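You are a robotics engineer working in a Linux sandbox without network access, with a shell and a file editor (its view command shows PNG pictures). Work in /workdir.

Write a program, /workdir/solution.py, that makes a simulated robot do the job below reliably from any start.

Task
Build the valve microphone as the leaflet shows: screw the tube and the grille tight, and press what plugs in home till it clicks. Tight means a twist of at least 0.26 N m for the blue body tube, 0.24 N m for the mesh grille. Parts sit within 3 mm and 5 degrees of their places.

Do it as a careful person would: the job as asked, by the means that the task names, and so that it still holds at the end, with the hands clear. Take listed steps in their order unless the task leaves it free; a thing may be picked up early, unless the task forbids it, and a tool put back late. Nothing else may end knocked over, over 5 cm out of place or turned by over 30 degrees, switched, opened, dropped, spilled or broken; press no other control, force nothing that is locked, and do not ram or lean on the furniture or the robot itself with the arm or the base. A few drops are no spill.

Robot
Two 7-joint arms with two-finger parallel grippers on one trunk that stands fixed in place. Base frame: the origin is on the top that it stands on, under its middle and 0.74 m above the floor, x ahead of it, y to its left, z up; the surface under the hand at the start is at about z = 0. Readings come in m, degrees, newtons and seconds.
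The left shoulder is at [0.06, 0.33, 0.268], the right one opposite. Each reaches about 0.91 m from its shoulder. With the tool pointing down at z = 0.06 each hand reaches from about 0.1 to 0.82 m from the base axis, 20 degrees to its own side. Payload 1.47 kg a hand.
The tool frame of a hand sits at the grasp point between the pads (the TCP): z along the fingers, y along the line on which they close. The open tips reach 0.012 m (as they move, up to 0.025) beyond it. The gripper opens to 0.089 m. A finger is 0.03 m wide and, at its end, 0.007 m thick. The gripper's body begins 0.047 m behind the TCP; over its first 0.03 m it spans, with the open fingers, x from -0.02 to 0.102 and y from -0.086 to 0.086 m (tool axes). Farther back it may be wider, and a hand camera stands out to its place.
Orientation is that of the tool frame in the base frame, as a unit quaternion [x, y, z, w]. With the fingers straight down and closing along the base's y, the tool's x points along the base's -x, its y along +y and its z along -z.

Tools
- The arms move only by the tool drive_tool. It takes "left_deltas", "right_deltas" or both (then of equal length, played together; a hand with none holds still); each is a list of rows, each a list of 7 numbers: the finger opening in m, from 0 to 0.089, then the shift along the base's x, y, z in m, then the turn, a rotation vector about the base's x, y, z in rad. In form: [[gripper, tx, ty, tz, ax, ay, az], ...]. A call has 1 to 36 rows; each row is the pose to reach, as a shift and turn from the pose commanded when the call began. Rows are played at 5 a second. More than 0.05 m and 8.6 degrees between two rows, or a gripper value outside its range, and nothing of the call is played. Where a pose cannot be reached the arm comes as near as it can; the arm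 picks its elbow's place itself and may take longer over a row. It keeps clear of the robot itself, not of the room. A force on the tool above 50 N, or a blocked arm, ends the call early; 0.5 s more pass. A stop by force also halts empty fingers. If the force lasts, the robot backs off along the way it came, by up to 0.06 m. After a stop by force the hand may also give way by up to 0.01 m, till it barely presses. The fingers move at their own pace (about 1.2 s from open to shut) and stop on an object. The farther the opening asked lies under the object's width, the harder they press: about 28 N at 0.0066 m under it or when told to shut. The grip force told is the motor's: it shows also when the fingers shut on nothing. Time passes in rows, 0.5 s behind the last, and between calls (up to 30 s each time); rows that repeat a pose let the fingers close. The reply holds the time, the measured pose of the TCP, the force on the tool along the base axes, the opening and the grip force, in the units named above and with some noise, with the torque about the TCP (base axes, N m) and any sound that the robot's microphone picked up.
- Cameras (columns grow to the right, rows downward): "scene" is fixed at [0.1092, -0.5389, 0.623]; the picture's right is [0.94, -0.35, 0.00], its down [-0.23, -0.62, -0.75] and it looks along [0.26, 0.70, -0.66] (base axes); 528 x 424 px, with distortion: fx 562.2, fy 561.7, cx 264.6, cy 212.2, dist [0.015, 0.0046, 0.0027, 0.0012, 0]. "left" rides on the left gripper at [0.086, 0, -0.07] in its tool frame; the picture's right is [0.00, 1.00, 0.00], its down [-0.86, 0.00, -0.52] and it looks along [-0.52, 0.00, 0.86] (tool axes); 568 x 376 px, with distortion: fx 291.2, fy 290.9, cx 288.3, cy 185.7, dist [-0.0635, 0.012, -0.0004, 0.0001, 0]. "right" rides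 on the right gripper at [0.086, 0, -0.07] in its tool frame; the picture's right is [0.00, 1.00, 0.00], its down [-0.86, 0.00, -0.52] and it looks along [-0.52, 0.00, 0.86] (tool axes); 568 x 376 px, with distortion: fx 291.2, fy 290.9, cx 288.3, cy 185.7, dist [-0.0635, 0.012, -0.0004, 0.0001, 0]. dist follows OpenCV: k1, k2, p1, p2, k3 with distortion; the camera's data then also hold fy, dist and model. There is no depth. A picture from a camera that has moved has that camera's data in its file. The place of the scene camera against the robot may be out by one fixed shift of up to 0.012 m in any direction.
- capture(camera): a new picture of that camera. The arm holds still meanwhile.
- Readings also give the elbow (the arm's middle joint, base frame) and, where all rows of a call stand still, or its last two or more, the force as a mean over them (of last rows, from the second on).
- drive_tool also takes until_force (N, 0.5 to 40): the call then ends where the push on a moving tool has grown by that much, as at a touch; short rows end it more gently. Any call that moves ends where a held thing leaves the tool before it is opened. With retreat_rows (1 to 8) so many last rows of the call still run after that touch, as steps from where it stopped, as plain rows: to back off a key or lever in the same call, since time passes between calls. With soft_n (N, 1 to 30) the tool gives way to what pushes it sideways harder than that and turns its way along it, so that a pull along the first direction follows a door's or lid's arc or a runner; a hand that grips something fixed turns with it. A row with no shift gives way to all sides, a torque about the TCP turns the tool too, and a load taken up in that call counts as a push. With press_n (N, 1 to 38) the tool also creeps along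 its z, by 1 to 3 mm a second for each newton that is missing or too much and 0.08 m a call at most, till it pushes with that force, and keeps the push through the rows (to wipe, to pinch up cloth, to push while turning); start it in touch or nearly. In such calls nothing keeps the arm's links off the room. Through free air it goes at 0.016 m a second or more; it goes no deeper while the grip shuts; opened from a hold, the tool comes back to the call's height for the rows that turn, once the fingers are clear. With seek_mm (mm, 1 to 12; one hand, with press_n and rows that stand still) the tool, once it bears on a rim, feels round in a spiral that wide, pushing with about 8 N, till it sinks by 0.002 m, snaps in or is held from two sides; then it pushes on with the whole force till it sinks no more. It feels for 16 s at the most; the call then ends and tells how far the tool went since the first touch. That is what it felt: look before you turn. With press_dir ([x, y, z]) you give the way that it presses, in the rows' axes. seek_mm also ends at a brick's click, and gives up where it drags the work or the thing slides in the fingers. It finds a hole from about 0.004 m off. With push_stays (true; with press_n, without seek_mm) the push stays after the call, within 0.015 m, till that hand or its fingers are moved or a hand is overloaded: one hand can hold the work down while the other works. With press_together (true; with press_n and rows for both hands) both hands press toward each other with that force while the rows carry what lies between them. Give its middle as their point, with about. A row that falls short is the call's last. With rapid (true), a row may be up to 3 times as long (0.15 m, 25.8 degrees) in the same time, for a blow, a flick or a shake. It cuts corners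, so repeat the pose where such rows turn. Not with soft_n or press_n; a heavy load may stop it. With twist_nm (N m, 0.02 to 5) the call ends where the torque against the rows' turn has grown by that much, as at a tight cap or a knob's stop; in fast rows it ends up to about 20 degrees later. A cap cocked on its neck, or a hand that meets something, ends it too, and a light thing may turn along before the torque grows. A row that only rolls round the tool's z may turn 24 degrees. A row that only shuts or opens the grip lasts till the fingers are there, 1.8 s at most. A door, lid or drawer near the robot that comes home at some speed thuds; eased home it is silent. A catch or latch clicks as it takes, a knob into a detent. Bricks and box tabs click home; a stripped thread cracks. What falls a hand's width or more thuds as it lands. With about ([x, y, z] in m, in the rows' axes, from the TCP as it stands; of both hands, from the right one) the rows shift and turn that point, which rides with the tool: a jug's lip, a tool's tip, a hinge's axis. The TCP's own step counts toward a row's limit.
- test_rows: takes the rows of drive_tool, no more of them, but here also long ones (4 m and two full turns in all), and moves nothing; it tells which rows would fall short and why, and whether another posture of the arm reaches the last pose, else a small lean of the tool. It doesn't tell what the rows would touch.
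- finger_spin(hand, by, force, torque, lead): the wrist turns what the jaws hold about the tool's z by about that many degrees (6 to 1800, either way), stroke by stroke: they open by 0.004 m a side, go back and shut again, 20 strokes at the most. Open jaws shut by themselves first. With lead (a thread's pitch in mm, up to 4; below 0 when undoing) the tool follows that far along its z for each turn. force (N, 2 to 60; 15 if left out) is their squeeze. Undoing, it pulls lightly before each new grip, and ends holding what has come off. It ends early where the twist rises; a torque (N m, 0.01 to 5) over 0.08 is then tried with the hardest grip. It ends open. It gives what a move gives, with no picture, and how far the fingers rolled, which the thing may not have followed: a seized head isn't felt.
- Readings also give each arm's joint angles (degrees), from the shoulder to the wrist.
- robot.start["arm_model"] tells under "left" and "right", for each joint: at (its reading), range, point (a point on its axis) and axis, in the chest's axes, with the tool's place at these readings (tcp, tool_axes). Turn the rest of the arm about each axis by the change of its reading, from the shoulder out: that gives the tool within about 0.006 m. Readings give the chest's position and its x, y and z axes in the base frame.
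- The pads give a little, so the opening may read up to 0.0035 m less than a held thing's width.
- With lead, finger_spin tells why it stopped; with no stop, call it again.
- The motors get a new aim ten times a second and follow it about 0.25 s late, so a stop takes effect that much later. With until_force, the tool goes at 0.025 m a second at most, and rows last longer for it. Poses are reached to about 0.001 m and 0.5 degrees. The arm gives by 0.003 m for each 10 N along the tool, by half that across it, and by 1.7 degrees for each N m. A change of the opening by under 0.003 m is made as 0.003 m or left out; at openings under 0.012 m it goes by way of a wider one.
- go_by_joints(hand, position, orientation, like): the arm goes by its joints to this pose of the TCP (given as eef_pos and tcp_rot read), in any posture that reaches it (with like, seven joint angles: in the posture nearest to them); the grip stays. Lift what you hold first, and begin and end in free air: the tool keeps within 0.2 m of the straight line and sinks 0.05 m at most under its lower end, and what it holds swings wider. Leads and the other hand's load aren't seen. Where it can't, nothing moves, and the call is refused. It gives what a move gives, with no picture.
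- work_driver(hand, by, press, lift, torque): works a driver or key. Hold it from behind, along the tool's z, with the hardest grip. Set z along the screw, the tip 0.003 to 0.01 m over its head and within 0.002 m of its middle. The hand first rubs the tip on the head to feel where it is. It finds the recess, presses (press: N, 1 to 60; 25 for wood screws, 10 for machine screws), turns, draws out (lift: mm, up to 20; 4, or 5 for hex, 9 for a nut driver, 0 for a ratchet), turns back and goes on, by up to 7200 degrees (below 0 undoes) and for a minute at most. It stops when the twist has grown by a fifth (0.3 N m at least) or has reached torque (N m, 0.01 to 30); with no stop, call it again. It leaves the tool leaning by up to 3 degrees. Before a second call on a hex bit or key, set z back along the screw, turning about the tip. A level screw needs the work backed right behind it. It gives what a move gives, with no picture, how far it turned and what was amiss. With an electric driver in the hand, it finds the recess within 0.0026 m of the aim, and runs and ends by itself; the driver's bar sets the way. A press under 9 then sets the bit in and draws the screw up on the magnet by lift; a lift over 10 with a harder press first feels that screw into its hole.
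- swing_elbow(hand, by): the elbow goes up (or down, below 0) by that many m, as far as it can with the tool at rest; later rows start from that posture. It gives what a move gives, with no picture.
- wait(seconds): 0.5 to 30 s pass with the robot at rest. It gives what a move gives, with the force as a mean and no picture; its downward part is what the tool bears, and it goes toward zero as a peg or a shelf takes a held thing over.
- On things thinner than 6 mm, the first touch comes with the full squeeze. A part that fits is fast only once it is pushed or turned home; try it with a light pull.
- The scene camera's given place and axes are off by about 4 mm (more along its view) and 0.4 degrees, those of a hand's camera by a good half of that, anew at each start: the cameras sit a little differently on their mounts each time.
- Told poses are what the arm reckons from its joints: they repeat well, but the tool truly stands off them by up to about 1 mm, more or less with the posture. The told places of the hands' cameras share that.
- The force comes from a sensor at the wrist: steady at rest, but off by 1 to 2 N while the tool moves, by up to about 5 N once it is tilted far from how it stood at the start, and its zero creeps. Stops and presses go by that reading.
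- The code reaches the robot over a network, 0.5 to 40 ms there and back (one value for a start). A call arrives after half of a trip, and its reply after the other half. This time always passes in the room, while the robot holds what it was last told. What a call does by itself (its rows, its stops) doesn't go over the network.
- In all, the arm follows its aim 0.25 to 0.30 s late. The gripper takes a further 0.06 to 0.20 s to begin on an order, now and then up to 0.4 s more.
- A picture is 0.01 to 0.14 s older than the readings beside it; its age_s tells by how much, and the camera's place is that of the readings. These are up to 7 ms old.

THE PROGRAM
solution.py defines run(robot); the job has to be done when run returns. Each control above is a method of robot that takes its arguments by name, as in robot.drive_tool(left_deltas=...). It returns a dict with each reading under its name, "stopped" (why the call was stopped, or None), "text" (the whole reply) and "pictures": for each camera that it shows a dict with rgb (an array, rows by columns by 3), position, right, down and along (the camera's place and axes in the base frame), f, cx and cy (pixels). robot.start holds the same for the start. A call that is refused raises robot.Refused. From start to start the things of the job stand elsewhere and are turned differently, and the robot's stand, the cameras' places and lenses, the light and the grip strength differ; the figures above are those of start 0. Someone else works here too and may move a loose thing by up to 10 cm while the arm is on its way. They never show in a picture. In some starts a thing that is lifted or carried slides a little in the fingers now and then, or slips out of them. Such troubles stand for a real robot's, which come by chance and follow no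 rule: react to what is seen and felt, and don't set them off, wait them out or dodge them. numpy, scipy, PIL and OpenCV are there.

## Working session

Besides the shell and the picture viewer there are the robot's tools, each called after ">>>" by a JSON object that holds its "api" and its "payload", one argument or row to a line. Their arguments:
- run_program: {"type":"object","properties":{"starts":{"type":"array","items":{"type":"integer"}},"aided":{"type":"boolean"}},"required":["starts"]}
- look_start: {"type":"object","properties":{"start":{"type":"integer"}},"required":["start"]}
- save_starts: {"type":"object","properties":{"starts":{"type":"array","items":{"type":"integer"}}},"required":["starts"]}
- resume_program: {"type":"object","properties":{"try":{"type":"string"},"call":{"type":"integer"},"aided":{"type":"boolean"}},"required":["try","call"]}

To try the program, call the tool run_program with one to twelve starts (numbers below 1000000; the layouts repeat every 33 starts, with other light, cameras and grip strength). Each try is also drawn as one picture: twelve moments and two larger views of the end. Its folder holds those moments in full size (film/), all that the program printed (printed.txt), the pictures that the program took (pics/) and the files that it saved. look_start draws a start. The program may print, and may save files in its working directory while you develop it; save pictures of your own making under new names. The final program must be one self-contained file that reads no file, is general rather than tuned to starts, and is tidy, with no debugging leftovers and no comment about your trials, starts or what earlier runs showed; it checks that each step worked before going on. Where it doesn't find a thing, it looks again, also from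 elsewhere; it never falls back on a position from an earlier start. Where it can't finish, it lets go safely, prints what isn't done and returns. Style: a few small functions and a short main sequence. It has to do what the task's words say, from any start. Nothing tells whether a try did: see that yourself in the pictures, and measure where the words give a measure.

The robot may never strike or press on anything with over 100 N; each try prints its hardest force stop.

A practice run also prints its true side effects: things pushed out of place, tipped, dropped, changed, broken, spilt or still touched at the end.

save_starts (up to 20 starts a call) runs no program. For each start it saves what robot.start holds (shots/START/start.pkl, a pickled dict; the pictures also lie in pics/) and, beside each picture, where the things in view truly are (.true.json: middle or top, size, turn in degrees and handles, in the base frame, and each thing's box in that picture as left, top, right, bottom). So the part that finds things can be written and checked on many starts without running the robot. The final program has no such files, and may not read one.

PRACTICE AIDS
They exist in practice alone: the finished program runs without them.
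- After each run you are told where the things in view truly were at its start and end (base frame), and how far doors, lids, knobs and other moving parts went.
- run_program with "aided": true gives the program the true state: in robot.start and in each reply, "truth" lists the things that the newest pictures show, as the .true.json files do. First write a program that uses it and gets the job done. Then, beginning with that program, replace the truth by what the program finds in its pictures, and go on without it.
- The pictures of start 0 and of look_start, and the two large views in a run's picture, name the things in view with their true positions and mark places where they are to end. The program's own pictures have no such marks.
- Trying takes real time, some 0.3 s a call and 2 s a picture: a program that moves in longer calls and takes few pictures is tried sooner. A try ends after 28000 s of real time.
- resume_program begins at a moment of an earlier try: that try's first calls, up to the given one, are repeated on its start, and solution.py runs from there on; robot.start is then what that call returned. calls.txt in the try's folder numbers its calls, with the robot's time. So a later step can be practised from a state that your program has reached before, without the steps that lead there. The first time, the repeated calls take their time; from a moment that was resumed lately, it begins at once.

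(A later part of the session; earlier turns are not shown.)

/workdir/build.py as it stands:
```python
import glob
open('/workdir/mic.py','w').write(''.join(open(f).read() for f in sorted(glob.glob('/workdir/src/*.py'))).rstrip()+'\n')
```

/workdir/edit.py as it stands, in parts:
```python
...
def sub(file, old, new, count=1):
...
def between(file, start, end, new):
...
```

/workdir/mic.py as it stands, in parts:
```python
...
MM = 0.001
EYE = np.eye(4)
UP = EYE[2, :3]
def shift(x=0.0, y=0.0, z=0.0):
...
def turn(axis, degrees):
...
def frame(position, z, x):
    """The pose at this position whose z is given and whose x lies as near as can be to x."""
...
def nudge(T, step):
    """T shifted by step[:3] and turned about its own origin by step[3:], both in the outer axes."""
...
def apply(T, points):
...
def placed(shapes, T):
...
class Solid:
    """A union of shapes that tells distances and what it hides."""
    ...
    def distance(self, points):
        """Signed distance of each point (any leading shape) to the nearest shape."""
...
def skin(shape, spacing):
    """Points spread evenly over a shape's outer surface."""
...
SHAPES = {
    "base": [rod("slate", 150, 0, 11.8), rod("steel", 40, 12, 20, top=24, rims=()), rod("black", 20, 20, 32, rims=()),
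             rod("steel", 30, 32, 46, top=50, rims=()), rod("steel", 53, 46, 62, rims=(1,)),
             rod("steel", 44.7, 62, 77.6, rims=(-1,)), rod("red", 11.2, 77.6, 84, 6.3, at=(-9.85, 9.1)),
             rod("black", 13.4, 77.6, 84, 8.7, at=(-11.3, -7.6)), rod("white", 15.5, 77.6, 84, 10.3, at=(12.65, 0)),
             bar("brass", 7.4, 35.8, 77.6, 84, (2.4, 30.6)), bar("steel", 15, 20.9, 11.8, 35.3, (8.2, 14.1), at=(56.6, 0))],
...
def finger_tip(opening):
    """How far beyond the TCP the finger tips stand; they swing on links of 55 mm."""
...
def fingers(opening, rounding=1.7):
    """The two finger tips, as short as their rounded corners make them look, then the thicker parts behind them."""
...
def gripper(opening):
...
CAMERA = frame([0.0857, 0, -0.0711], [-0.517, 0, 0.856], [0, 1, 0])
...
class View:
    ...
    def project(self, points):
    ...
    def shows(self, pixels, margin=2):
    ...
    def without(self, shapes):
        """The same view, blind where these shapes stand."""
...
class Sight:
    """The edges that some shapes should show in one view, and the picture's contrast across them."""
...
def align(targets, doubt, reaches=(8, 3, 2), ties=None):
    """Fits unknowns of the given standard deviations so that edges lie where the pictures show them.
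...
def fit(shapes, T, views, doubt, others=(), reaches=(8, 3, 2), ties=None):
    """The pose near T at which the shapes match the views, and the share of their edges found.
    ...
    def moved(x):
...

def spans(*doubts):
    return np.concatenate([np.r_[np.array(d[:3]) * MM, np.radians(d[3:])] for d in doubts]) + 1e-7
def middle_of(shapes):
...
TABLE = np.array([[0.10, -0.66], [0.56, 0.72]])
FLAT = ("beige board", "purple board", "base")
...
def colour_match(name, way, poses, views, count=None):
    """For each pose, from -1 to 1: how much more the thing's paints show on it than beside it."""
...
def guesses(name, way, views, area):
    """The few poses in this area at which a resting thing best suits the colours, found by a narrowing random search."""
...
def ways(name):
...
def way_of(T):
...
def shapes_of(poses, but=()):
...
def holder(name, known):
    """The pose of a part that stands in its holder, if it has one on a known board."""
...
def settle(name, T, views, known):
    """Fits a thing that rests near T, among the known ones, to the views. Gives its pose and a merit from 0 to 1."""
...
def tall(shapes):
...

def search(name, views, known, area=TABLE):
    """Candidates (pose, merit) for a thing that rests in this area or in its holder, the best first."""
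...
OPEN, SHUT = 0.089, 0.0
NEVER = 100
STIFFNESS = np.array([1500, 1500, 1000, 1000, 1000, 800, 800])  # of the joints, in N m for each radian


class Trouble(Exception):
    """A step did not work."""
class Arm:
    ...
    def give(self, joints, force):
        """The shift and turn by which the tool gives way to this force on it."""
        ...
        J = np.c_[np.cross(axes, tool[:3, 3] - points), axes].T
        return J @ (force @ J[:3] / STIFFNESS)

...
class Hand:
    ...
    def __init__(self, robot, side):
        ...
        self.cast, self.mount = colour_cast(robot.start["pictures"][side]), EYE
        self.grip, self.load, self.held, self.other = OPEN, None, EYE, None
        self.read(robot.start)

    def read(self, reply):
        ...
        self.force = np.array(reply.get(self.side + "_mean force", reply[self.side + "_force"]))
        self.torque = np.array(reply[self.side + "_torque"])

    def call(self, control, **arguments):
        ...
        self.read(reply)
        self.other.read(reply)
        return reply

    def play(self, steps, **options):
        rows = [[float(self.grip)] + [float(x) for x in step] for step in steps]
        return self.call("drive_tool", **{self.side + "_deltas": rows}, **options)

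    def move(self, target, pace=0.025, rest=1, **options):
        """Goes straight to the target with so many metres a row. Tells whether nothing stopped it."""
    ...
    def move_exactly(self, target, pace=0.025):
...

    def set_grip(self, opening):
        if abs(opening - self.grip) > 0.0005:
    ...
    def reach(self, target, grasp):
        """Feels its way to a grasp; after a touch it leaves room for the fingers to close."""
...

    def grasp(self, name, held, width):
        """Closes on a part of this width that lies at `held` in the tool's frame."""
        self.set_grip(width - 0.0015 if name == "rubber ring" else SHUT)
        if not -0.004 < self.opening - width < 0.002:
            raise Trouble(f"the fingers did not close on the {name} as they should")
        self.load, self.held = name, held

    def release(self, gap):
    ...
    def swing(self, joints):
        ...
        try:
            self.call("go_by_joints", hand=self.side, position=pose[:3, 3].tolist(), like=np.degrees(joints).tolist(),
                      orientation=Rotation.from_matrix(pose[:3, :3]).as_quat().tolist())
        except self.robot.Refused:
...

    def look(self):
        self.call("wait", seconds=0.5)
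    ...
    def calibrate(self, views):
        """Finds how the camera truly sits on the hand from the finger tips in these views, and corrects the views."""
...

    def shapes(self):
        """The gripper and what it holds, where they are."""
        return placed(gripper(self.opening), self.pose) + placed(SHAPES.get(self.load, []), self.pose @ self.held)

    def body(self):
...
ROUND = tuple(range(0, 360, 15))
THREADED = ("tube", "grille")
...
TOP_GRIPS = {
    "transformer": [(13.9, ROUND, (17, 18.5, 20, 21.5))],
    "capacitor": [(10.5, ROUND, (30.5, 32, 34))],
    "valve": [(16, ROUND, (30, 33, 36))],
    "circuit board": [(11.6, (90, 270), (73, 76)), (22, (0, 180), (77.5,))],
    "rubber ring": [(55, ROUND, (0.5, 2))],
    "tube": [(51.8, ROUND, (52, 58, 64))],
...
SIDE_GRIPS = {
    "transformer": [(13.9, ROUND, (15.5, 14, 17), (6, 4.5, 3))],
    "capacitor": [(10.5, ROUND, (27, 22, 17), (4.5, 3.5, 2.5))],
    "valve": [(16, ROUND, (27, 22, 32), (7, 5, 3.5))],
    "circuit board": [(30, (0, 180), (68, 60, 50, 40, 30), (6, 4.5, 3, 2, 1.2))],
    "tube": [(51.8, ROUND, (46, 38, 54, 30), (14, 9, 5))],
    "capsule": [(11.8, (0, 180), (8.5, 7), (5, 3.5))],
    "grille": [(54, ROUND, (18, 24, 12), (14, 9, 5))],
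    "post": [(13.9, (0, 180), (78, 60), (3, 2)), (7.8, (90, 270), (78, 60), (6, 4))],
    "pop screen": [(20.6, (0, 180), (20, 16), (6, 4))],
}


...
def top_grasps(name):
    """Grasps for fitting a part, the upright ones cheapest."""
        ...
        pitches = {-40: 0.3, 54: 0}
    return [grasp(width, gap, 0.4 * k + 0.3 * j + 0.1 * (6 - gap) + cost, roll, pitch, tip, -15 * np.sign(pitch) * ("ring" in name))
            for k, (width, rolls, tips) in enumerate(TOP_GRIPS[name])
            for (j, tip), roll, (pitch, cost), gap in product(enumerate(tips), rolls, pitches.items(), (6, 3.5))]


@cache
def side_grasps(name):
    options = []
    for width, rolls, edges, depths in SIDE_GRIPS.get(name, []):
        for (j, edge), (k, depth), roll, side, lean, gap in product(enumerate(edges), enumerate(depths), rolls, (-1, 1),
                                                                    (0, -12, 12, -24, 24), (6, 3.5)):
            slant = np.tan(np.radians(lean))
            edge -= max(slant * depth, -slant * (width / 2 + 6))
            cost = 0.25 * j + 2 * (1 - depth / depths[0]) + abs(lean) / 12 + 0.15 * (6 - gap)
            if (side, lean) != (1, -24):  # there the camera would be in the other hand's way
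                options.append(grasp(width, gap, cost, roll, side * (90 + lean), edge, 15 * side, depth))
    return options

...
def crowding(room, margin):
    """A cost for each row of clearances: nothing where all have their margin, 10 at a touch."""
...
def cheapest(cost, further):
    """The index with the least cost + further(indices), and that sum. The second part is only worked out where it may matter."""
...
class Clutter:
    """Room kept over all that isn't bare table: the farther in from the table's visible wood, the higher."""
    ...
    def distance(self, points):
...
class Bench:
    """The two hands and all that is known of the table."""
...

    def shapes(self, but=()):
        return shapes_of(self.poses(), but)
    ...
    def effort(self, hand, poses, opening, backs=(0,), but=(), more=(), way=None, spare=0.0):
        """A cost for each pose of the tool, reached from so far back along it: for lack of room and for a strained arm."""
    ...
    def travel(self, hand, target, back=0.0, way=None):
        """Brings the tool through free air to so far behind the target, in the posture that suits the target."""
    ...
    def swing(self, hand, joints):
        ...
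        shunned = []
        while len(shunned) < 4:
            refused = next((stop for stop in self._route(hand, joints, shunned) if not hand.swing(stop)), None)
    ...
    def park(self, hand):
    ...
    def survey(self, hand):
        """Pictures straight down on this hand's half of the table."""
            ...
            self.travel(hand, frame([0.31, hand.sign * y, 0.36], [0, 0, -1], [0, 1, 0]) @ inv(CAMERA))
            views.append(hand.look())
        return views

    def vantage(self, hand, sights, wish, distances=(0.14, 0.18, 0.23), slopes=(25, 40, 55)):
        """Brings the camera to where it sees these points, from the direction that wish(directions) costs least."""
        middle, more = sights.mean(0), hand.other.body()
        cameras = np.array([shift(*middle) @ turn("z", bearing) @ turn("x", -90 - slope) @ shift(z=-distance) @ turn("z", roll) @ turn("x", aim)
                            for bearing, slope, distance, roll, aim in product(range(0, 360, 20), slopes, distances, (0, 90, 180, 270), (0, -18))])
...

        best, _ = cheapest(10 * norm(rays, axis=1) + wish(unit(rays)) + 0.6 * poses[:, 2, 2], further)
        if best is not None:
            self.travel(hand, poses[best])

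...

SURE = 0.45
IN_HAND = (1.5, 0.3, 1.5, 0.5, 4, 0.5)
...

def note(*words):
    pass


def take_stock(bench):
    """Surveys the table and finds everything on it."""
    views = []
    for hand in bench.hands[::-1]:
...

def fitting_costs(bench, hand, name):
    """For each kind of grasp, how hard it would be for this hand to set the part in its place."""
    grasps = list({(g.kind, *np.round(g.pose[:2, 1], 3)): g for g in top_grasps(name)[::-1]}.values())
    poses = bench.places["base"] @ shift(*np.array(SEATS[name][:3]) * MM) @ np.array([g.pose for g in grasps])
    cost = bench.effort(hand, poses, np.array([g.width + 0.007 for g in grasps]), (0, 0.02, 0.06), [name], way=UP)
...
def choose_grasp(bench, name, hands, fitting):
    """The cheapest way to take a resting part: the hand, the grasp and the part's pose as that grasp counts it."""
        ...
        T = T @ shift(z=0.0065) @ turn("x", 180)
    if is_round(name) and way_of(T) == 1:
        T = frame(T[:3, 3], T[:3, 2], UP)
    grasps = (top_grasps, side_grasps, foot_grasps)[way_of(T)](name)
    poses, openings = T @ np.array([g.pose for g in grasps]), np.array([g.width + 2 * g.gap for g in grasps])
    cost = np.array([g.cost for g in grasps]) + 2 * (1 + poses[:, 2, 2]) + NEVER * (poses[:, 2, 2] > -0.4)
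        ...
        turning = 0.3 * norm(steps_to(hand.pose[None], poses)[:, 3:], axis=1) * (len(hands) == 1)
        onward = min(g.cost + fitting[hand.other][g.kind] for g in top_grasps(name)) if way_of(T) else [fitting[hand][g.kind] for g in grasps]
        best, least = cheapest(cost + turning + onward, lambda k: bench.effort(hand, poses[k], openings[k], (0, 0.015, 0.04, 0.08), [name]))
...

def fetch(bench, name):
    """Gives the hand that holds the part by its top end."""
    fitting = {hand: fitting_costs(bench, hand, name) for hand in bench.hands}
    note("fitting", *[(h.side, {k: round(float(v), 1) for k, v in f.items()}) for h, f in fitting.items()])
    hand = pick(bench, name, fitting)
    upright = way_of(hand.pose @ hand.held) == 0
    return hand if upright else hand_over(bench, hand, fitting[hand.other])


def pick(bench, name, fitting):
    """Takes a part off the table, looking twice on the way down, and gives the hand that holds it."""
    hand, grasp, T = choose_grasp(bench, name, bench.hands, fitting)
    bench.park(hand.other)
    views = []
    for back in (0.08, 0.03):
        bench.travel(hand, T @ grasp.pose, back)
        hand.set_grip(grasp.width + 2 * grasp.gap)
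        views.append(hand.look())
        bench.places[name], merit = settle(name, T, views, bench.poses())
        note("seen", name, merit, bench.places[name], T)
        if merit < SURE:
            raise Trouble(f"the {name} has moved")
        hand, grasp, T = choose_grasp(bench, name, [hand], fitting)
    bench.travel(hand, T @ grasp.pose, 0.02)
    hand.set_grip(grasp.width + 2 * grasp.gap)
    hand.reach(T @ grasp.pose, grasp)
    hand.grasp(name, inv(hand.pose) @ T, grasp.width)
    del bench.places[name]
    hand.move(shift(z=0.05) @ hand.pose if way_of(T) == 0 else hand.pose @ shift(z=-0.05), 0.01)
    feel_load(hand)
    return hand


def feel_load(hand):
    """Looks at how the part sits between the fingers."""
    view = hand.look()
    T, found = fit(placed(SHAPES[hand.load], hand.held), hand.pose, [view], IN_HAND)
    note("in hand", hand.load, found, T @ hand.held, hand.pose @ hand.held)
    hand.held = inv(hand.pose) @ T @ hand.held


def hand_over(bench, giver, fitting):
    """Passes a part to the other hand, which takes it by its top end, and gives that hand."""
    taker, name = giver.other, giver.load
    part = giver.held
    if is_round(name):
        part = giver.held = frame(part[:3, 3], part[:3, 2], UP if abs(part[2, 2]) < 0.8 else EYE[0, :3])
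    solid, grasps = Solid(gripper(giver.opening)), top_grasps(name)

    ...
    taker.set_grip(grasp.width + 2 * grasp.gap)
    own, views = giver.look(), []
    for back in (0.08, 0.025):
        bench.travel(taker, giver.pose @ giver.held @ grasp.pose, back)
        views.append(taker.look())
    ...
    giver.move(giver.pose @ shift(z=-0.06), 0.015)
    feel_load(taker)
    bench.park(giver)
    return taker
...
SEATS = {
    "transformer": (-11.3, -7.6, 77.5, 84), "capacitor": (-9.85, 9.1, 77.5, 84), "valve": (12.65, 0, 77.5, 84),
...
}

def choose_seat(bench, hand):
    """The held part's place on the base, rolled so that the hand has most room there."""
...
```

```bash
cd /workdir && grep -h -o "stopped[^|]*left the tool[^|]*" runs/01*/log.txt | sort | uniq -c | head -3
python - <<'E'
from edit import *
# ---- vision: far-reaching refit
sub('30','''def spans(*doubts):''','''def refit(shapes, T, views, doubt, others=()):
    """Like fit, for a thing that may also have moved by several times the doubt."""
    near = fit(shapes, T, views, doubt, others)
    far = fit(shapes, T, views, np.multiply(doubt, np.where(np.array(doubt) > 1, 4, 1)), others, (26, 12, 6, 3, 2))
    return far if far[1] > near[1] + 0.06 else near


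def spans(*doubts):''')
# ---- finding
between('40','def search(name, views, known, area=TABLE):',None,'''def search(name, views, known, area=TABLE, hints=()):
    """The pose and merit of a thing that rests in this area, in its holder, where it was or at one of the hints."""
    views = [view.without(tall(shapes_of(known, [name]))) for view in views]
    options = [(colour_match(name, way, T[None], views)[0], T) for way in ways(name) for T in guesses(name, way, views, area)]
    options.sort(key=lambda option: -option[0])
    poses = [T for match, T in options[:4] if match > options[0][0] - 0.25] + [holder(name, known), known.get(name), *hints]
    return max((settle(name, T, views, known) for T in poses if T is not None), key=lambda result: result[1])


def turn_base(T, views, built):
    """The pose and merit of the base, which stands near T and bears these shapes, from all the ways that it may be turned."""
    views = [v for v in views if v.shows(v.project(T[None, :3, 3] + 0.05 * UP), 20)[0]]
    if not views:
        return T, 0.0
    plain = [s for s in built if s.round and norm(s.pose[:2, 3]) < 0.005]
    marks = [s for s in built if not s.round or norm(s.pose[:2, 3]) >= 0.005]
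    T, _ = fit(plain, T, views, (4, 4, 0.3, 0, 0, 0))

    def merit(pose):
        contrast = np.concatenate([Sight(v, marks, inv(v.pose) @ pose, v.fingers + placed(plain, T), 2).contrast.max(1) for v in views])
        return (contrast ** 2 / (contrast ** 2 + 0.04)).sum() / (len(contrast) + 5)

    return fit(built, max((T @ turn("z", yaw) for yaw in range(0, 360, 4)), key=merit), views, (2, 2, 0.3, 0, 0, 3), reaches=(4, 2))
''')
# ---- robot
sub('50','''        return J @ (force @ J[:3] / STIFFNESS)''','''        return J @ (force @ J[:3] / STIFFNESS) + np.r_[force, 0, 0, 0] * PAD_GIVE''')
sub('50','''in N m for each radian
''','''in N m for each radian
PAD_GIVE = 0.00008  # m for each newton
''')
sub('50','''        self.grip, self.load, self.held, self.other = OPEN, None, EYE, None
''','''        self.grip, self.load, self.held, self.width, self.other = OPEN, None, EYE, 0.0, None
        self.rest, self.clicked = np.zeros(3), False
''')
sub('50','''        self.torque = np.array(reply[self.side + "_torque"])
''','')
sub('50','''        self.other.read(reply)
        return reply
''','''        self.other.read(reply)
        self.clicked |= "snap" in reply["text"]
        for hand in (self, self.other):
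            if hand.load and (hand.opening < hand.width - 0.005 or hand is self and "left the tool" in reply["text"]):
                name, hand.load = hand.load, None
                raise Trouble(f"the {name} slipped from the fingers")
        return reply
''')
sub('50','''    def set_grip(self, opening):''','''    def tare(self):
        self.call("wait", seconds=1)
        self.rest, self.clicked = self.force, False

    def push(self):
        """How hard the tool bears down."""
        return (self.force - self.rest)[2]

    def bear(self, push):
        """Moves the arm's aim so that the tool, staying where it is, comes nearer to pushing straight down that hard."""
        step = self.arm.give(self.joints, self.force - self.rest - push * UP)
        self.play([step / 2, step, step, step])

    def ease(self, push=0.0):
        for _ in range(5):
            if norm(self.force - self.rest - push * UP) > 1.2:
                self.bear(push)

    def set_grip(self, opening):''')
sub('50','''        self.load, self.held = name, held
''','''        self.load, self.held, self.width = name, held, self.opening
''')
between('50','        try:\n            self.call("go_by_joints"','    def look(self):','''        try:
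            reply = self.call("go_by_joints", hand=self.side, position=pose[:3, 3].tolist(), like=np.degrees(joints).tolist(),
                              orientation=Rotation.from_matrix(pose[:3, :3]).as_quat().tolist())
        except self.robot.Refused:
            return False
        if reply["stopped"]:
            raise Trouble(f"the {self.side} arm was stopped on its way")
        return True

''')
sub('50','''    def shapes(self):
        """The gripper and what it holds, where they are."""
        return placed(gripper(self.opening), self.pose) + placed(SHAPES.get(self.load, []), self.pose @ self.held)
''','''    def carried(self):
        return placed(SHAPES.get(self.load, []), self.pose @ self.held)

    def shapes(self):
        return placed(gripper(self.opening), self.pose) + self.carried()
''')
# ---- grips
sub('55','''    "circuit board": [(11.6, (90, 270), (73, 76)), (22, (0, 180), (77.5,))],
''','''    "circuit board": [(11.6, (90, 270), (73, 76))],
''')
between('55','    "circuit board": [(30, (0, 180)','\n\ndef grasp(','''    "tube": [(51.8, ROUND, (46, 38, 54, 30), (14, 9, 5))],
    "grille": [(54, ROUND, (18, 24, 12), (14, 9, 5))],
}
# How a flat part is taken by the corners of slanted fingers, which serves both where it lies and for fitting it:
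# width, the height on it at which it is best held, and the height down to which the fingers may cover it.
FLAT_GRIPS = {"circuit board": (22, 84, 78.5), "capsule": (32, 25, 12), "post": (13.9, 110, 95), "pop screen": (81, 64.5, 50)}
''')
between('55','''    return [grasp(width, gap, 0.4 * k''','@cache\ndef side_grasps','''    return [grasp(width, gap, 0.4 * k + 0.3 * j + 0.1 * (6 - gap) + cost, roll, pitch, tip, -15 * np.sign(pitch) * ("ring" in name))
            for k, (width, rolls, tips) in enumerate(TOP_GRIPS[name])
            for (j, tip), roll, (pitch, cost), gap in product(enumerate(tips), rolls, pitches.items(), (6, 3.5))
            ] + (slanted_grasps(*FLAT_GRIPS[name]) if name in FLAT_GRIPS else [])


def slanted_grasps(width, middle, lowest):
    options = []
    for pitch, side, roll, past, gap in product((30, 45, 60, 75, 90), (-1, 1), (0, 180), (5, 4, 3, 2), (6, 3.5)):
        cosine, sine = np.cos(np.radians(pitch)), np.sin(np.radians(pitch))
        along = min(past / cosine, 30)
        cost = 2 + abs(pitch - 55) / 30 + 0.6 * (5 - past) + 0.1 * (6 - gap)
        options.append(grasp(width, gap, cost, roll, side * pitch, max(lowest, middle - along * sine), side * (15 - along), past - along * cosine))
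    return options


''')
sub('55','''    for width, rolls, edges, depths in SIDE_GRIPS.get(name, []):''','''    for width, rolls, edges, depths in SIDE_GRIPS[name]:''')
# ---- bench
sub('60','''    def shapes(self, but=()):''','''    def built(self):
        """The shapes of the base and of all that is fitted to it, in the base's own frame."""
        return SHAPES["base"] + shapes_of(self.fitted)

    def shapes(self, but=()):''')
sub('60','while len(shunned) < 4:','while len(shunned) < 6:')
sub('60','''            views.append(hand.look())
        return views''','''            views.append(hand.look().without(hand.carried()))
        return views''')
sub('60','''    def vantage(self, hand, sights, wish, distances=(0.14, 0.18, 0.23), slopes=(25, 40, 55)):''','''    def rise(self, hand):
        """Lifts the hand straight up till it and its load are above all that stands near them."""
        own = np.concatenate([skin(s, 0.01) for s in hand.shapes()])
        things = np.concatenate([skin(s, 0.01) for s in self.shapes()] + [own * [1, 1, 0]])
        gap, nearest = KDTree(own[:, :2]).query(things[:, :2], 30, distance_upper_bound=0.02)
        height = (things[:, 2:] - np.r_[own[:, 2], 1][nearest]).max() + 0.015
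        return height < 0 or hand.move(shift(z=min(height, 0.16)) @ hand.pose, 0.005, until_force=8)

    def vantage(self, hand, sights, wish, more=(), distances=(0.14, 0.18, 0.23), slopes=(25, 40, 55)):''')
sub('60','''        middle, more = sights.mean(0), hand.other.body()
''','''        middle, more = sights.mean(0), hand.other.body() + list(more)
''')
sub('60','''        if best is not None:
            self.travel(hand, poses[best])''','''        if best is None:
            raise Trouble(f"the {hand.side} camera finds no place to look from")
        note("vantage", hand.side, cost, cameras[best, :3, 3] - middle)
        self.travel(hand, poses[best])''')
sub('60','best, _ = cheapest(10 * norm','best, cost = cheapest(10 * norm')
# ---- taking
between('70','SURE = 0.45','def fitting_costs','''SURE = 0.33
IN_HAND = (1.5, 0.3, 1.5, 0.5, 4, 0.5)
BETWEEN_ARMS = (1.2, 1.2, 1.2, 0.3, 0.3, 0.3)


def note(*words):
    pass


def take_stock(bench):
    """Surveys the table and finds everything that rests on it."""
    views = []
    for hand in bench.hands[::-1]:
        seen = bench.survey(hand)
        if hand.mount is EYE:
            hand.calibrate(seen)
        views += seen
    for name in SHAPES:
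        if name not in bench.fitted and name not in [hand.load for hand in bench.hands]:
            hints = [bench.places["base"] @ seat_of(name) @ shift(z=0.002)] if name == bench.next_part() else []
            T, merit = search(name, views, bench.places if name == "base" else bench.poses(), hints=hints)
            if name == "base":
                T, merit = turn_base(T, views, bench.built())
            bench.places[name] = T
            note("found", name, merit, T)
    bench.clutter = Clutter(views, bench.shapes())


def is_round(name):
    return name not in FLAT_GRIPS


''')
sub('60','''    def built(self):''','''    def next_part(self):
        return next((name for name in SEATS if name not in self.fitted), None)

    def built(self):''')
sub('70','''bench.places["base"] @ shift(*np.array(SEATS[name][:3]) * MM) @ np.array''','''bench.places["base"] @ seat_of(name) @ np.array''')
sub('70','''    grasps = (top_grasps, side_grasps, foot_grasps)[way_of(T)](name)
''','''    way = way_of(T) * is_round(name)
    grasps = (top_grasps, side_grasps, foot_grasps)[way](name)
''')
sub('70','''    if is_round(name) and way_of(T) == 1:''','''    if name in SIDE_GRIPS and way_of(T) == 1:''')
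sub('70','''way = way_of(T) * is_round(name)''','''way = way_of(T) * (name in SIDE_GRIPS)''')
sub('70','''for g in top_grasps(name)) if way_of(T) else''','''for g in top_grasps(name)) if way else''')
between('70','def fetch(bench, name):','def hand_over(','''def fetch(bench, name):
    """Gives the hand that holds the part as it is needed for fitting."""
    fitting = {hand: fitting_costs(bench, hand, name) for hand in bench.hands}
    note("fitting", *[(h.side, {k: round(float(v), 1) for k, v in f.items()}) for h, f in fitting.items()])
    hand = next((hand for hand in bench.hands if hand.load), None) or pick(bench, name, fitting)
    return hand_over(bench, hand, fitting[hand.other]) if name in SIDE_GRIPS and hand.held[2, 2] > -0.6 else hand


def look_for(bench, hand, name, approach):
    """Finds a part near where it was, from above and aside of the way that the hand will come. Gives the view."""
    middle = apply(bench.places[name], middle_of(SHAPES[name])[None])
    bench.park(hand.other)
    bench.vantage(hand, middle + 0.015 * UP, lambda ways: 4 * np.abs(ways @ approach - 0.8), distances=(0.2, 0.24), slopes=(50, 65, 80))
    view = hand.look()
    T, merit = search(name, [view], bench.poses(), middle[:, :2] + [[-0.12], [0.12]])
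    note("looked for", name, merit, T)
    if merit < SURE:
        raise Trouble(f"the {name} is not where it was")
    bench.places[name] = T
    return view


def close_in(bench, name, fitting):
    """Brings a hand close over a part, looking at it on the way. Gives what choose_grasp gives, or None if the part was moved."""
    hand, grasp, T = choose_grasp(bench, name, bench.hands, fitting)
    views = [look_for(bench, hand, name, (T @ grasp.pose @ CAMERA)[:3, 2])]
    hand, grasp, T = choose_grasp(bench, name, bench.hands, fitting)
    if views[0].side != hand.side:
        bench.park(hand.other)
    for back in (0.08, 0.03):
        bench.travel(hand, T @ grasp.pose, back)
        hand.set_grip(grasp.width + 2 * grasp.gap)
        views.append(hand.look())
        T, merit = settle(name, bench.places[name], views[-1:], bench.poses())
        if merit < SURE:
            note("moved", name, merit, T)
            hand.move(hand.pose @ shift(z=back - 0.1))
            return None
        if norm((T - bench.places[name]) @ np.r_[middle_of(SHAPES[name]), 1]) > 0.006:
            views, bench.places[name] = views[-1:], T
        bench.places[name], both = settle(name, bench.places[name], views, bench.poses())
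        note("seen", name, merit, both, len(views), bench.places[name], T)
        hand, grasp, T = choose_grasp(bench, name, [hand], fitting)
    return hand, grasp, T


def pick(bench, name, fitting):
    """Takes a part from where it rests, and gives the hand that holds it."""
    choice = close_in(bench, name, fitting) or close_in(bench, name, fitting)
    if not choice:
        raise Trouble(f"the {name} is not where it was")
    hand, grasp, T = choice
    bench.travel(hand, T @ grasp.pose, 0.02)
    hand.set_grip(grasp.width + 2 * grasp.gap)
    hand.reach(T @ grasp.pose, grasp)
    hand.grasp(name, inv(hand.pose) @ T, grasp.width)
    del bench.places[name]
    hand.move(shift(z=0.03) @ hand.pose if way_of(T) == 0 else hand.pose @ shift(z=-0.03), 0.005, until_force=15)
    bench.rise(hand)
    feel_load(hand, [hand.look()])
    return hand


def feel_load(hand, views):
    """Finds how the part sits between the fingers."""
    T, found = refit(placed(SHAPES[hand.load], hand.held), hand.pose, views, IN_HAND, hand.shapes()[:8])
    note("in hand", hand.load, found, T @ hand.held, hand.pose @ hand.held)
    hand.held = inv(hand.pose) @ T @ hand.held
    return found


''')
sub('70','''    if views[0].side != hand.side:
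        bench.park(hand.other)
''','''    bench.park(hand.other)
''')
sub('70','''    part = giver.held
    if is_round(name):
        part = giver.held = frame(part[:3, 3], part[:3, 2], UP if abs(part[2, 2]) < 0.8 else EYE[0, :3])
''','''    part = giver.held = frame(giver.held[:3, 3], giver.held[:3, 2], UP if abs(giver.held[2, 2]) < 0.8 else EYE[0, :3])
''')
sub('70','''    feel_load(taker)
''','''    feel_load(taker, [taker.look()])
''')
sub('70','''    own, views = giver.look(), []
''','''    own, views = giver.look(), []
    feel_load(giver, [own])
''')
# ---- fitting
between('80','def choose_seat(',None,'''def seat_of(name):
    return shift(*np.array(SEATS[name][:3]) * MM)


def choose_seat(bench, hand):
    """The held part's place on the base, rolled so that the hand has most room there."""
    name = hand.load
    seats = np.array([seat_of(name) @ turn("z", roll) for roll in (ROUND if is_round(name) else (0, 180))])
    poses = bench.places["base"] @ seats @ inv(hand.held)
    cost = bench.effort(hand, poses, hand.opening + 0.007, (0, 0.01, 0.03, 0.06), way=UP, spare=0.004)
    note("seat", name, np.sort(cost)[:3])
    if cost.min() >= NEVER:
        raise Trouble(f"the {hand.side} hand can't bring the {name} to its place")
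    return seats[cost.argmin()]


def tool_at(bench, hand, seat, height):
    """The tool's pose that holds the part so high over its seat."""
    return shift(z=height) @ bench.places["base"] @ seat @ inv(hand.held)


def height_over(bench, hand, seat):
    return (hand.pose @ hand.held - bench.places["base"] @ seat)[2, 3]


def depth_of(name):
    """How far a part goes down after it meets what takes it."""
    return (SEATS[name][3] - SEATS[name][2]) * MM


def relate(bench, hand):
    """Looks with both cameras and corrects how the part sits in the hand and where the base stands for that hand."""
    own, watch = hand.look(), hand.other.look()
    feel_load(hand, [own, watch])
    built, load = bench.built(), placed(SHAPES[hand.load], hand.held)
    base, _ = refit(built, bench.places["base"], [own, watch], (2, 2, 1, 0, 0, 1.5), hand.shapes()[:8] + hand.carried())
    pivot, head = shift(*middle_of(load)), shift(z=0.08)

    def part(x):
        return hand.pose @ nudge(pivot, x[:6]) @ inv(pivot)

    def stand(x):
        return base @ nudge(head, x[6:12]) @ inv(head)

    targets = []
    for view in (own, watch):
        def camera(x, view=view):
            return inv(nudge(view.pose, x[12:] * (view is watch)))
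        screen = view.fingers + hand.shapes()[:8] * (view is watch)
        targets += [(view, load, lambda x, camera=camera: camera(x) @ part(x), screen + placed(built, base)),
                    (view, built, lambda x, camera=camera: camera(x) @ stand(x), screen + hand.carried())]
    x, found = align(targets, spans(IN_HAND, (1.5, 1.5, 1, 0.2, 0.2, 1.5), BETWEEN_ARMS), (6, 3, 2, 2))
    note("relate", hand.load, found, x[:3] / MM, np.degrees(x[3:6]), (stand(x) - bench.places["base"])[:3, 3] / MM, np.degrees(x[9:12]), x[12:15] / MM, part(x) @ hand.held)
    if found[::2].max() < 0.25 or found[1::2].max() < 0.25:
        raise Trouble(f"the {hand.load} or the base doesn't show where it should")
    hand.held, bench.places["base"] = inv(hand.pose) @ part(x) @ hand.held, stand(x)


def present(bench, hand):
    """Holds the part true just over its place, with the other hand watching from the side. Gives its seat."""
    name, seat = hand.load, choose_seat(bench, hand)
    bench.park(hand.other)
    low = depth_of(name) + 0.006
    tops = [(s.pose[2, 3] + norm(s.half * s.pose[2, :3], 1)) for s in bench.built() if norm(s.pose[:2, 3] - seat[:2, 3]) < 0.03]
    high = max(max(tops) - seat[2, 3] + 0.012, low + 0.006)
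    bench.travel(hand, tool_at(bench, hand, seat, low), high - low, UP)
    sights = (bench.places["base"] @ seat)[:3, 3] + np.c_[[low - 0.004, low + 0.003, low + 0.01, high]] * UP
    bench.vantage(hand.other, sights, lambda ways: 3 * np.abs(ways @ hand.pose[:3, 0]) - ways[:, 2],
                  placed(hand.body(), shift(z=-high)))
    relate(bench, hand)
    hand.move(tool_at(bench, hand, seat, high), 0.005)
    if not hand.move(tool_at(bench, hand, seat, low), 0.003, until_force=4):
        raise Trouble(f"something is in the way of the {name}")
    relate(bench, hand)
    hand.move_exactly(tool_at(bench, hand, seat, low - 0.003))
    return seat


def enter(bench, hand, seat):
    """Lowers the part into or over what takes it, feeling round for the way in if it comes to stand on the rim."""
    name = hand.load
    hand.tare()
    hand.move(tool_at(bench, hand, seat, -0.002), 0.001, rest=0, until_force=3)
    note("entered", name, height_over(bench, hand, seat) / MM, hand.pose @ hand.held)
    if not hand.clicked and height_over(bench, hand, seat) > depth_of(name) - 0.0025:
        hand.play(np.zeros((10, 6)), press_n=6, seek_mm=4, press_dir=[0, 0, -1])
        note("sought", name, height_over(bench, hand, seat) / MM, hand.pose @ hand.held)
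    hand.call("wait", seconds=0.5)
    hand.ease(2)
    if height_over(bench, hand, seat) > depth_of(name) - 0.001:
        raise Trouble(f"the {name} did not go in")


def press_home(bench, hand, seat):
    """Pushes a plug in, harder and harder, till it clicks."""
    for _ in range(25):
        if not hand.clicked and hand.push() < 32 and height_over(bench, hand, seat) > -0.005:
            hand.bear(hand.push() + 5)
    note("pressed", hand.load, hand.push(), height_over(bench, hand, seat) / MM, hand.pose @ hand.held)
    hand.ease()
    if not hand.clicked:
        raise Trouble(f"the {hand.load} did not click home")
    hand.release(0.0035)


def lay_down(bench, hand, seat):
    """Slides a ring down to its shoulder."""
    for _ in range(15):
        if hand.push() < 5 and height_over(bench, hand, seat) > -0.002:
            hand.bear(hand.push() + 4)
    note("laid", hand.load, hand.push(), height_over(bench, hand, seat) / MM, hand.pose @ hand.held)
    hand.ease()
    if height_over(bench, hand, seat) > 0.004:
        raise Trouble(f"the {hand.load} did not go down")
    hand.release(0.004)


def screw_tight(bench, hand, seat):
    """Takes a new hold of a part that stands on its thread, along its axis, and screws it tight."""
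    name = hand.load
    hand.release(0.005)
    axis = bench.places["base"] @ shift(z=(inv(bench.places["base"]) @ hand.pose)[2, 3])
    hand.move_exactly(frame(axis[:3, 3], -axis[:3, 2], hand.pose[:3, 0]))
    bench.fitted[name] = seat
    bench.park(hand.other)
    checkpoint("to screw")
    for k in range(8):
        reply = hand.call("finger_spin", hand=hand.side, by=180, force=25, torque=0.32, lead=2)
        hand.grip = hand.opening
        hand.look()
        note("spun", name, bench.poses()[name]); note("base", bench.places["base"])
        if reply["stopped"]:
            break
''')
open('src/90_main.py','w').write('''

# ---------------------------------------------------------------- the job

ATTEMPTS = 6


def put_down(bench, hand):
    """Sets what the hand holds down on a free spot of the table, and lets go of it."""
    low = min([hand.pose[2, 3] - 0.03] + [skin(s, 0.005)[:, 2].min() for s in hand.carried()])
    spots = np.array([shift(x - hand.pose[0, 3], y - hand.pose[1, 3], 0.01 - low) @ hand.pose
                      for x, y in product(np.arange(0.18, 0.42, 0.03), np.arange(-0.45, 0.5, 0.03))])
    room = Solid(shapes_of(bench.poses(), FLAT[:2])).distance(spots[:, :3, 3] * [1, 1, 0] + 0.02 * UP)
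    best, _ = cheapest(crowding(room[:, None], 0.1), lambda k: bench.effort(hand, spots[k], hand.opening, (0.01, 0.05), way=UP))
    if best is not None:
        bench.travel(hand, spots[best], 0.05, UP)
    hand.move(shift(z=-hand.pose[2, 3]) @ hand.pose, 0.003, until_force=3)
    hand.release(0.008)
    bench.rise(hand)


def draw_back(bench, keep):
    """Takes both hands clear after something went amiss. A part stays in the hand only if it is to be kept."""
    for hand in sorted(bench.hands, key=lambda hand: bool(hand.load)):
        if not hand.load and hand.other.load and norm((hand.pose - hand.other.pose)[:3, 3]) < 0.1:
            hand.release(0.006)
            hand.move(hand.pose @ shift(z=-0.06), 0.005, until_force=8)
        elif not hand.load and hand.pose[2, 3] < 0.06:
            hand.release(0.004)
        bench.rise(hand)
    for hand in bench.hands:
        if hand.load and not keep or not hand.load and hand.grip == SHUT and hand.opening > 0.001:
            bench.park(hand.other)
            put_down(bench, hand)


def fit_part(bench, name):
    hand = fetch(bench, name)
    checkpoint("held")
    seat = present(bench, hand)
    checkpoint("presented")
    enter(bench, hand, seat)
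    (screw_tight if name in THREADED else lay_down if "ring" in name else press_home)(bench, hand, seat)
    bench.fitted[name] = seat
    bench.rise(hand)
    hand.other.look()
    note("DONE", name, bench.poses()[name])


def persist(bench, name):
    """Fits a part; after each mishap it draws back, surveys the table anew and tries again."""
    for attempt in range(ATTEMPTS):
        try:
            if attempt:
                draw_back(bench, keep=attempt % 2 == 1)
            if attempt or not bench.places:
                take_stock(bench)
            return fit_part(bench, name)
        except Trouble as trouble:
            print(f"{name}: {trouble}")
            note("TROUBLE", trouble)
    raise Trouble(f"gave up on the {name}")


def run(robot):
    bench = Bench(robot)
    try:
        for name in SEATS:
            persist(bench, name)
    except Trouble as trouble:
        print(f"{trouble}; not fitted:", ", ".join(name for name in SEATS if name not in bench.fitted))
        draw_back(bench, keep=False)
    for hand in bench.hands:
        bench.park(hand)
''')
sub('70','''def note(*words):
    pass
''','''def note(*words):
    pass


def checkpoint(label):
    pass
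''')
E
cat > e5.py <<'E'


def run(robot):
    bench = begin(robot, RESUME)
    for name in SKIP:
        SEATS.pop(name)
    try:
        for name in SEATS:
            if name not in bench.fitted:
                checkpoint(name)
                persist(bench, name)
        for hand in bench.hands:
            bench.park(hand)
        print('finished', SPY.count, 'calls', round(time.process_time()), 's cpu')
    except Exception:
        print(traceback.format_exc()[-700:])


RESUME = None
SKIP = ['transformer', 'capacitor', 'valve']
E
./mk.sh e5.py && cat > t23.py <<'E'
from mic import *
np.set_printoptions(precision=1,suppress=True,linewidth=200)
for n in FLAT_GRIPS:
    for g in slanted_grasps(*FLAT_GRIPS[n]):
        if g.gap>0.005 and g.kind[1]>0 and g.pose[1,1]>0 and abs(g.cost-(2+abs(g.kind[1]-55)/30+0.6))<1e-6:
            w=g.width; tip=finger_tip(w)
            c=apply(g.pose,np.array([[15e-3,w/2,tip],[-15e-3,w/2,tip]]))*1000
            pts=apply(g.pose,np.concatenate([skin(s,0.001) for s in fingers(w,0)]))
            print(n,g.kind,c.ravel(),'clear of itself',round(Solid(SHAPES[n][:1]).distance(pts).min()*1000,1))
E
python t23.py | head -10
```

```text
      4 stopped (left hand): the held thing left the tool; the commanded pose is now the measured one
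circuit board (22, 30) [-4. 11. 84. 22. 11. 69.] clear of itself 4.5
circuit board (22, 45) [-4.  11.  84.  17.2 11.  62.8] clear of itself 2.3
circuit board (22, 60) [-4.  11.  85.4 11.  11.  59.4] clear of itself 0.7
circuit board (22, 75) [-4.  11.  93.4  3.8 11.  64.5] clear of itself 0.0
circuit board (22, 90) [ -4.   11.  108.5  -4.   11.   78.5] clear of itself 2.8
capsule (32, 30) [-4. 16. 25. 22. 16. 10.] clear of itself 14.9
capsule (32, 45) [-4.  16.  25.  17.2 16.   3.8] clear of itself 12.6
capsule (32, 60) [-4. 16. 25. 11. 16. -1.] clear of itself 10.9
capsule (32, 75) [-4.  16.  26.9  3.8 16.  -2. ] clear of itself 10.2
capsule (32, 90) [-4. 16. 42. -4. 16. 12.] clear of itself 10.6
```

```bash
cd /workdir && python - <<'E'
from edit import *
between('55','# width, the height on it at which it is best held','\n\ndef grasp(','''# width, the height on it at which it is best held, and the height that the fingers stay above as far aside as given last.
FLAT_GRIPS = {"circuit board": (22, 84, 77.5, 2.5), "capsule": (32, 25, 4, 30), "post": (13.9, 110, 85, 30), "pop screen": (81, 64.5, 40, 30)}
''')
between('55','def slanted_grasps(','@cache\ndef side_grasps','''def slanted_grasps(width, middle, lowest, aside):
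    options = []
    for pitch, side, roll, past, gap in product((30, 45, 60, 75, 90), (-1, 1), (0, 180), (5, 4, 3, 2), (6, 3.5)):
        cosine, sine = np.cos(np.radians(pitch)), np.sin(np.radians(pitch))
        corner, along = max(middle, lowest + sine * min((past + aside) / cosine, 30)), min(past / cosine, 30)
        cost = 2 + abs(pitch - 50) / 30 + 0.6 * (5 - past) + 0.1 * (6 - gap)
        options.append(grasp(width, gap, cost, roll, side * pitch, corner - along * sine, side * (15 - along), past - along * cosine))
    return options


''')
E
sed -i 's/-55)/-50)/' t23.py; ./mk.sh e5.py && python t23.py | head -10
```

```text
circuit board (22, 30) [-4. 11. 84. 22. 11. 69.] clear of itself 4.5
circuit board (22, 45) [-4.  11.  84.  17.2 11.  62.8] clear of itself 2.3
circuit board (22, 60) [-4.  11.  88.8 11.  11.  62.8] clear of itself 2.3
circuit board (22, 75) [ -4.   11.  101.8   3.8  11.   72.8] clear of itself 2.0
circuit board (22, 90) [ -4.   11.  107.5  -4.   11.   77.5] clear of itself 1.8
capsule (32, 30) [-4. 16. 25. 22. 16. 10.] clear of itself 14.9
capsule (32, 45) [-4.  16.  25.2 17.2 16.   4. ] clear of itself 12.7
capsule (32, 60) [-4. 16. 30. 11. 16.  4.] clear of itself 11.8
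capsule (32, 75) [-4.  16.  33.   3.8 16.   4. ] clear of itself 10.4
capsule (32, 90) [-4. 16. 34. -4. 16.  4.] clear of itself 10.2
```

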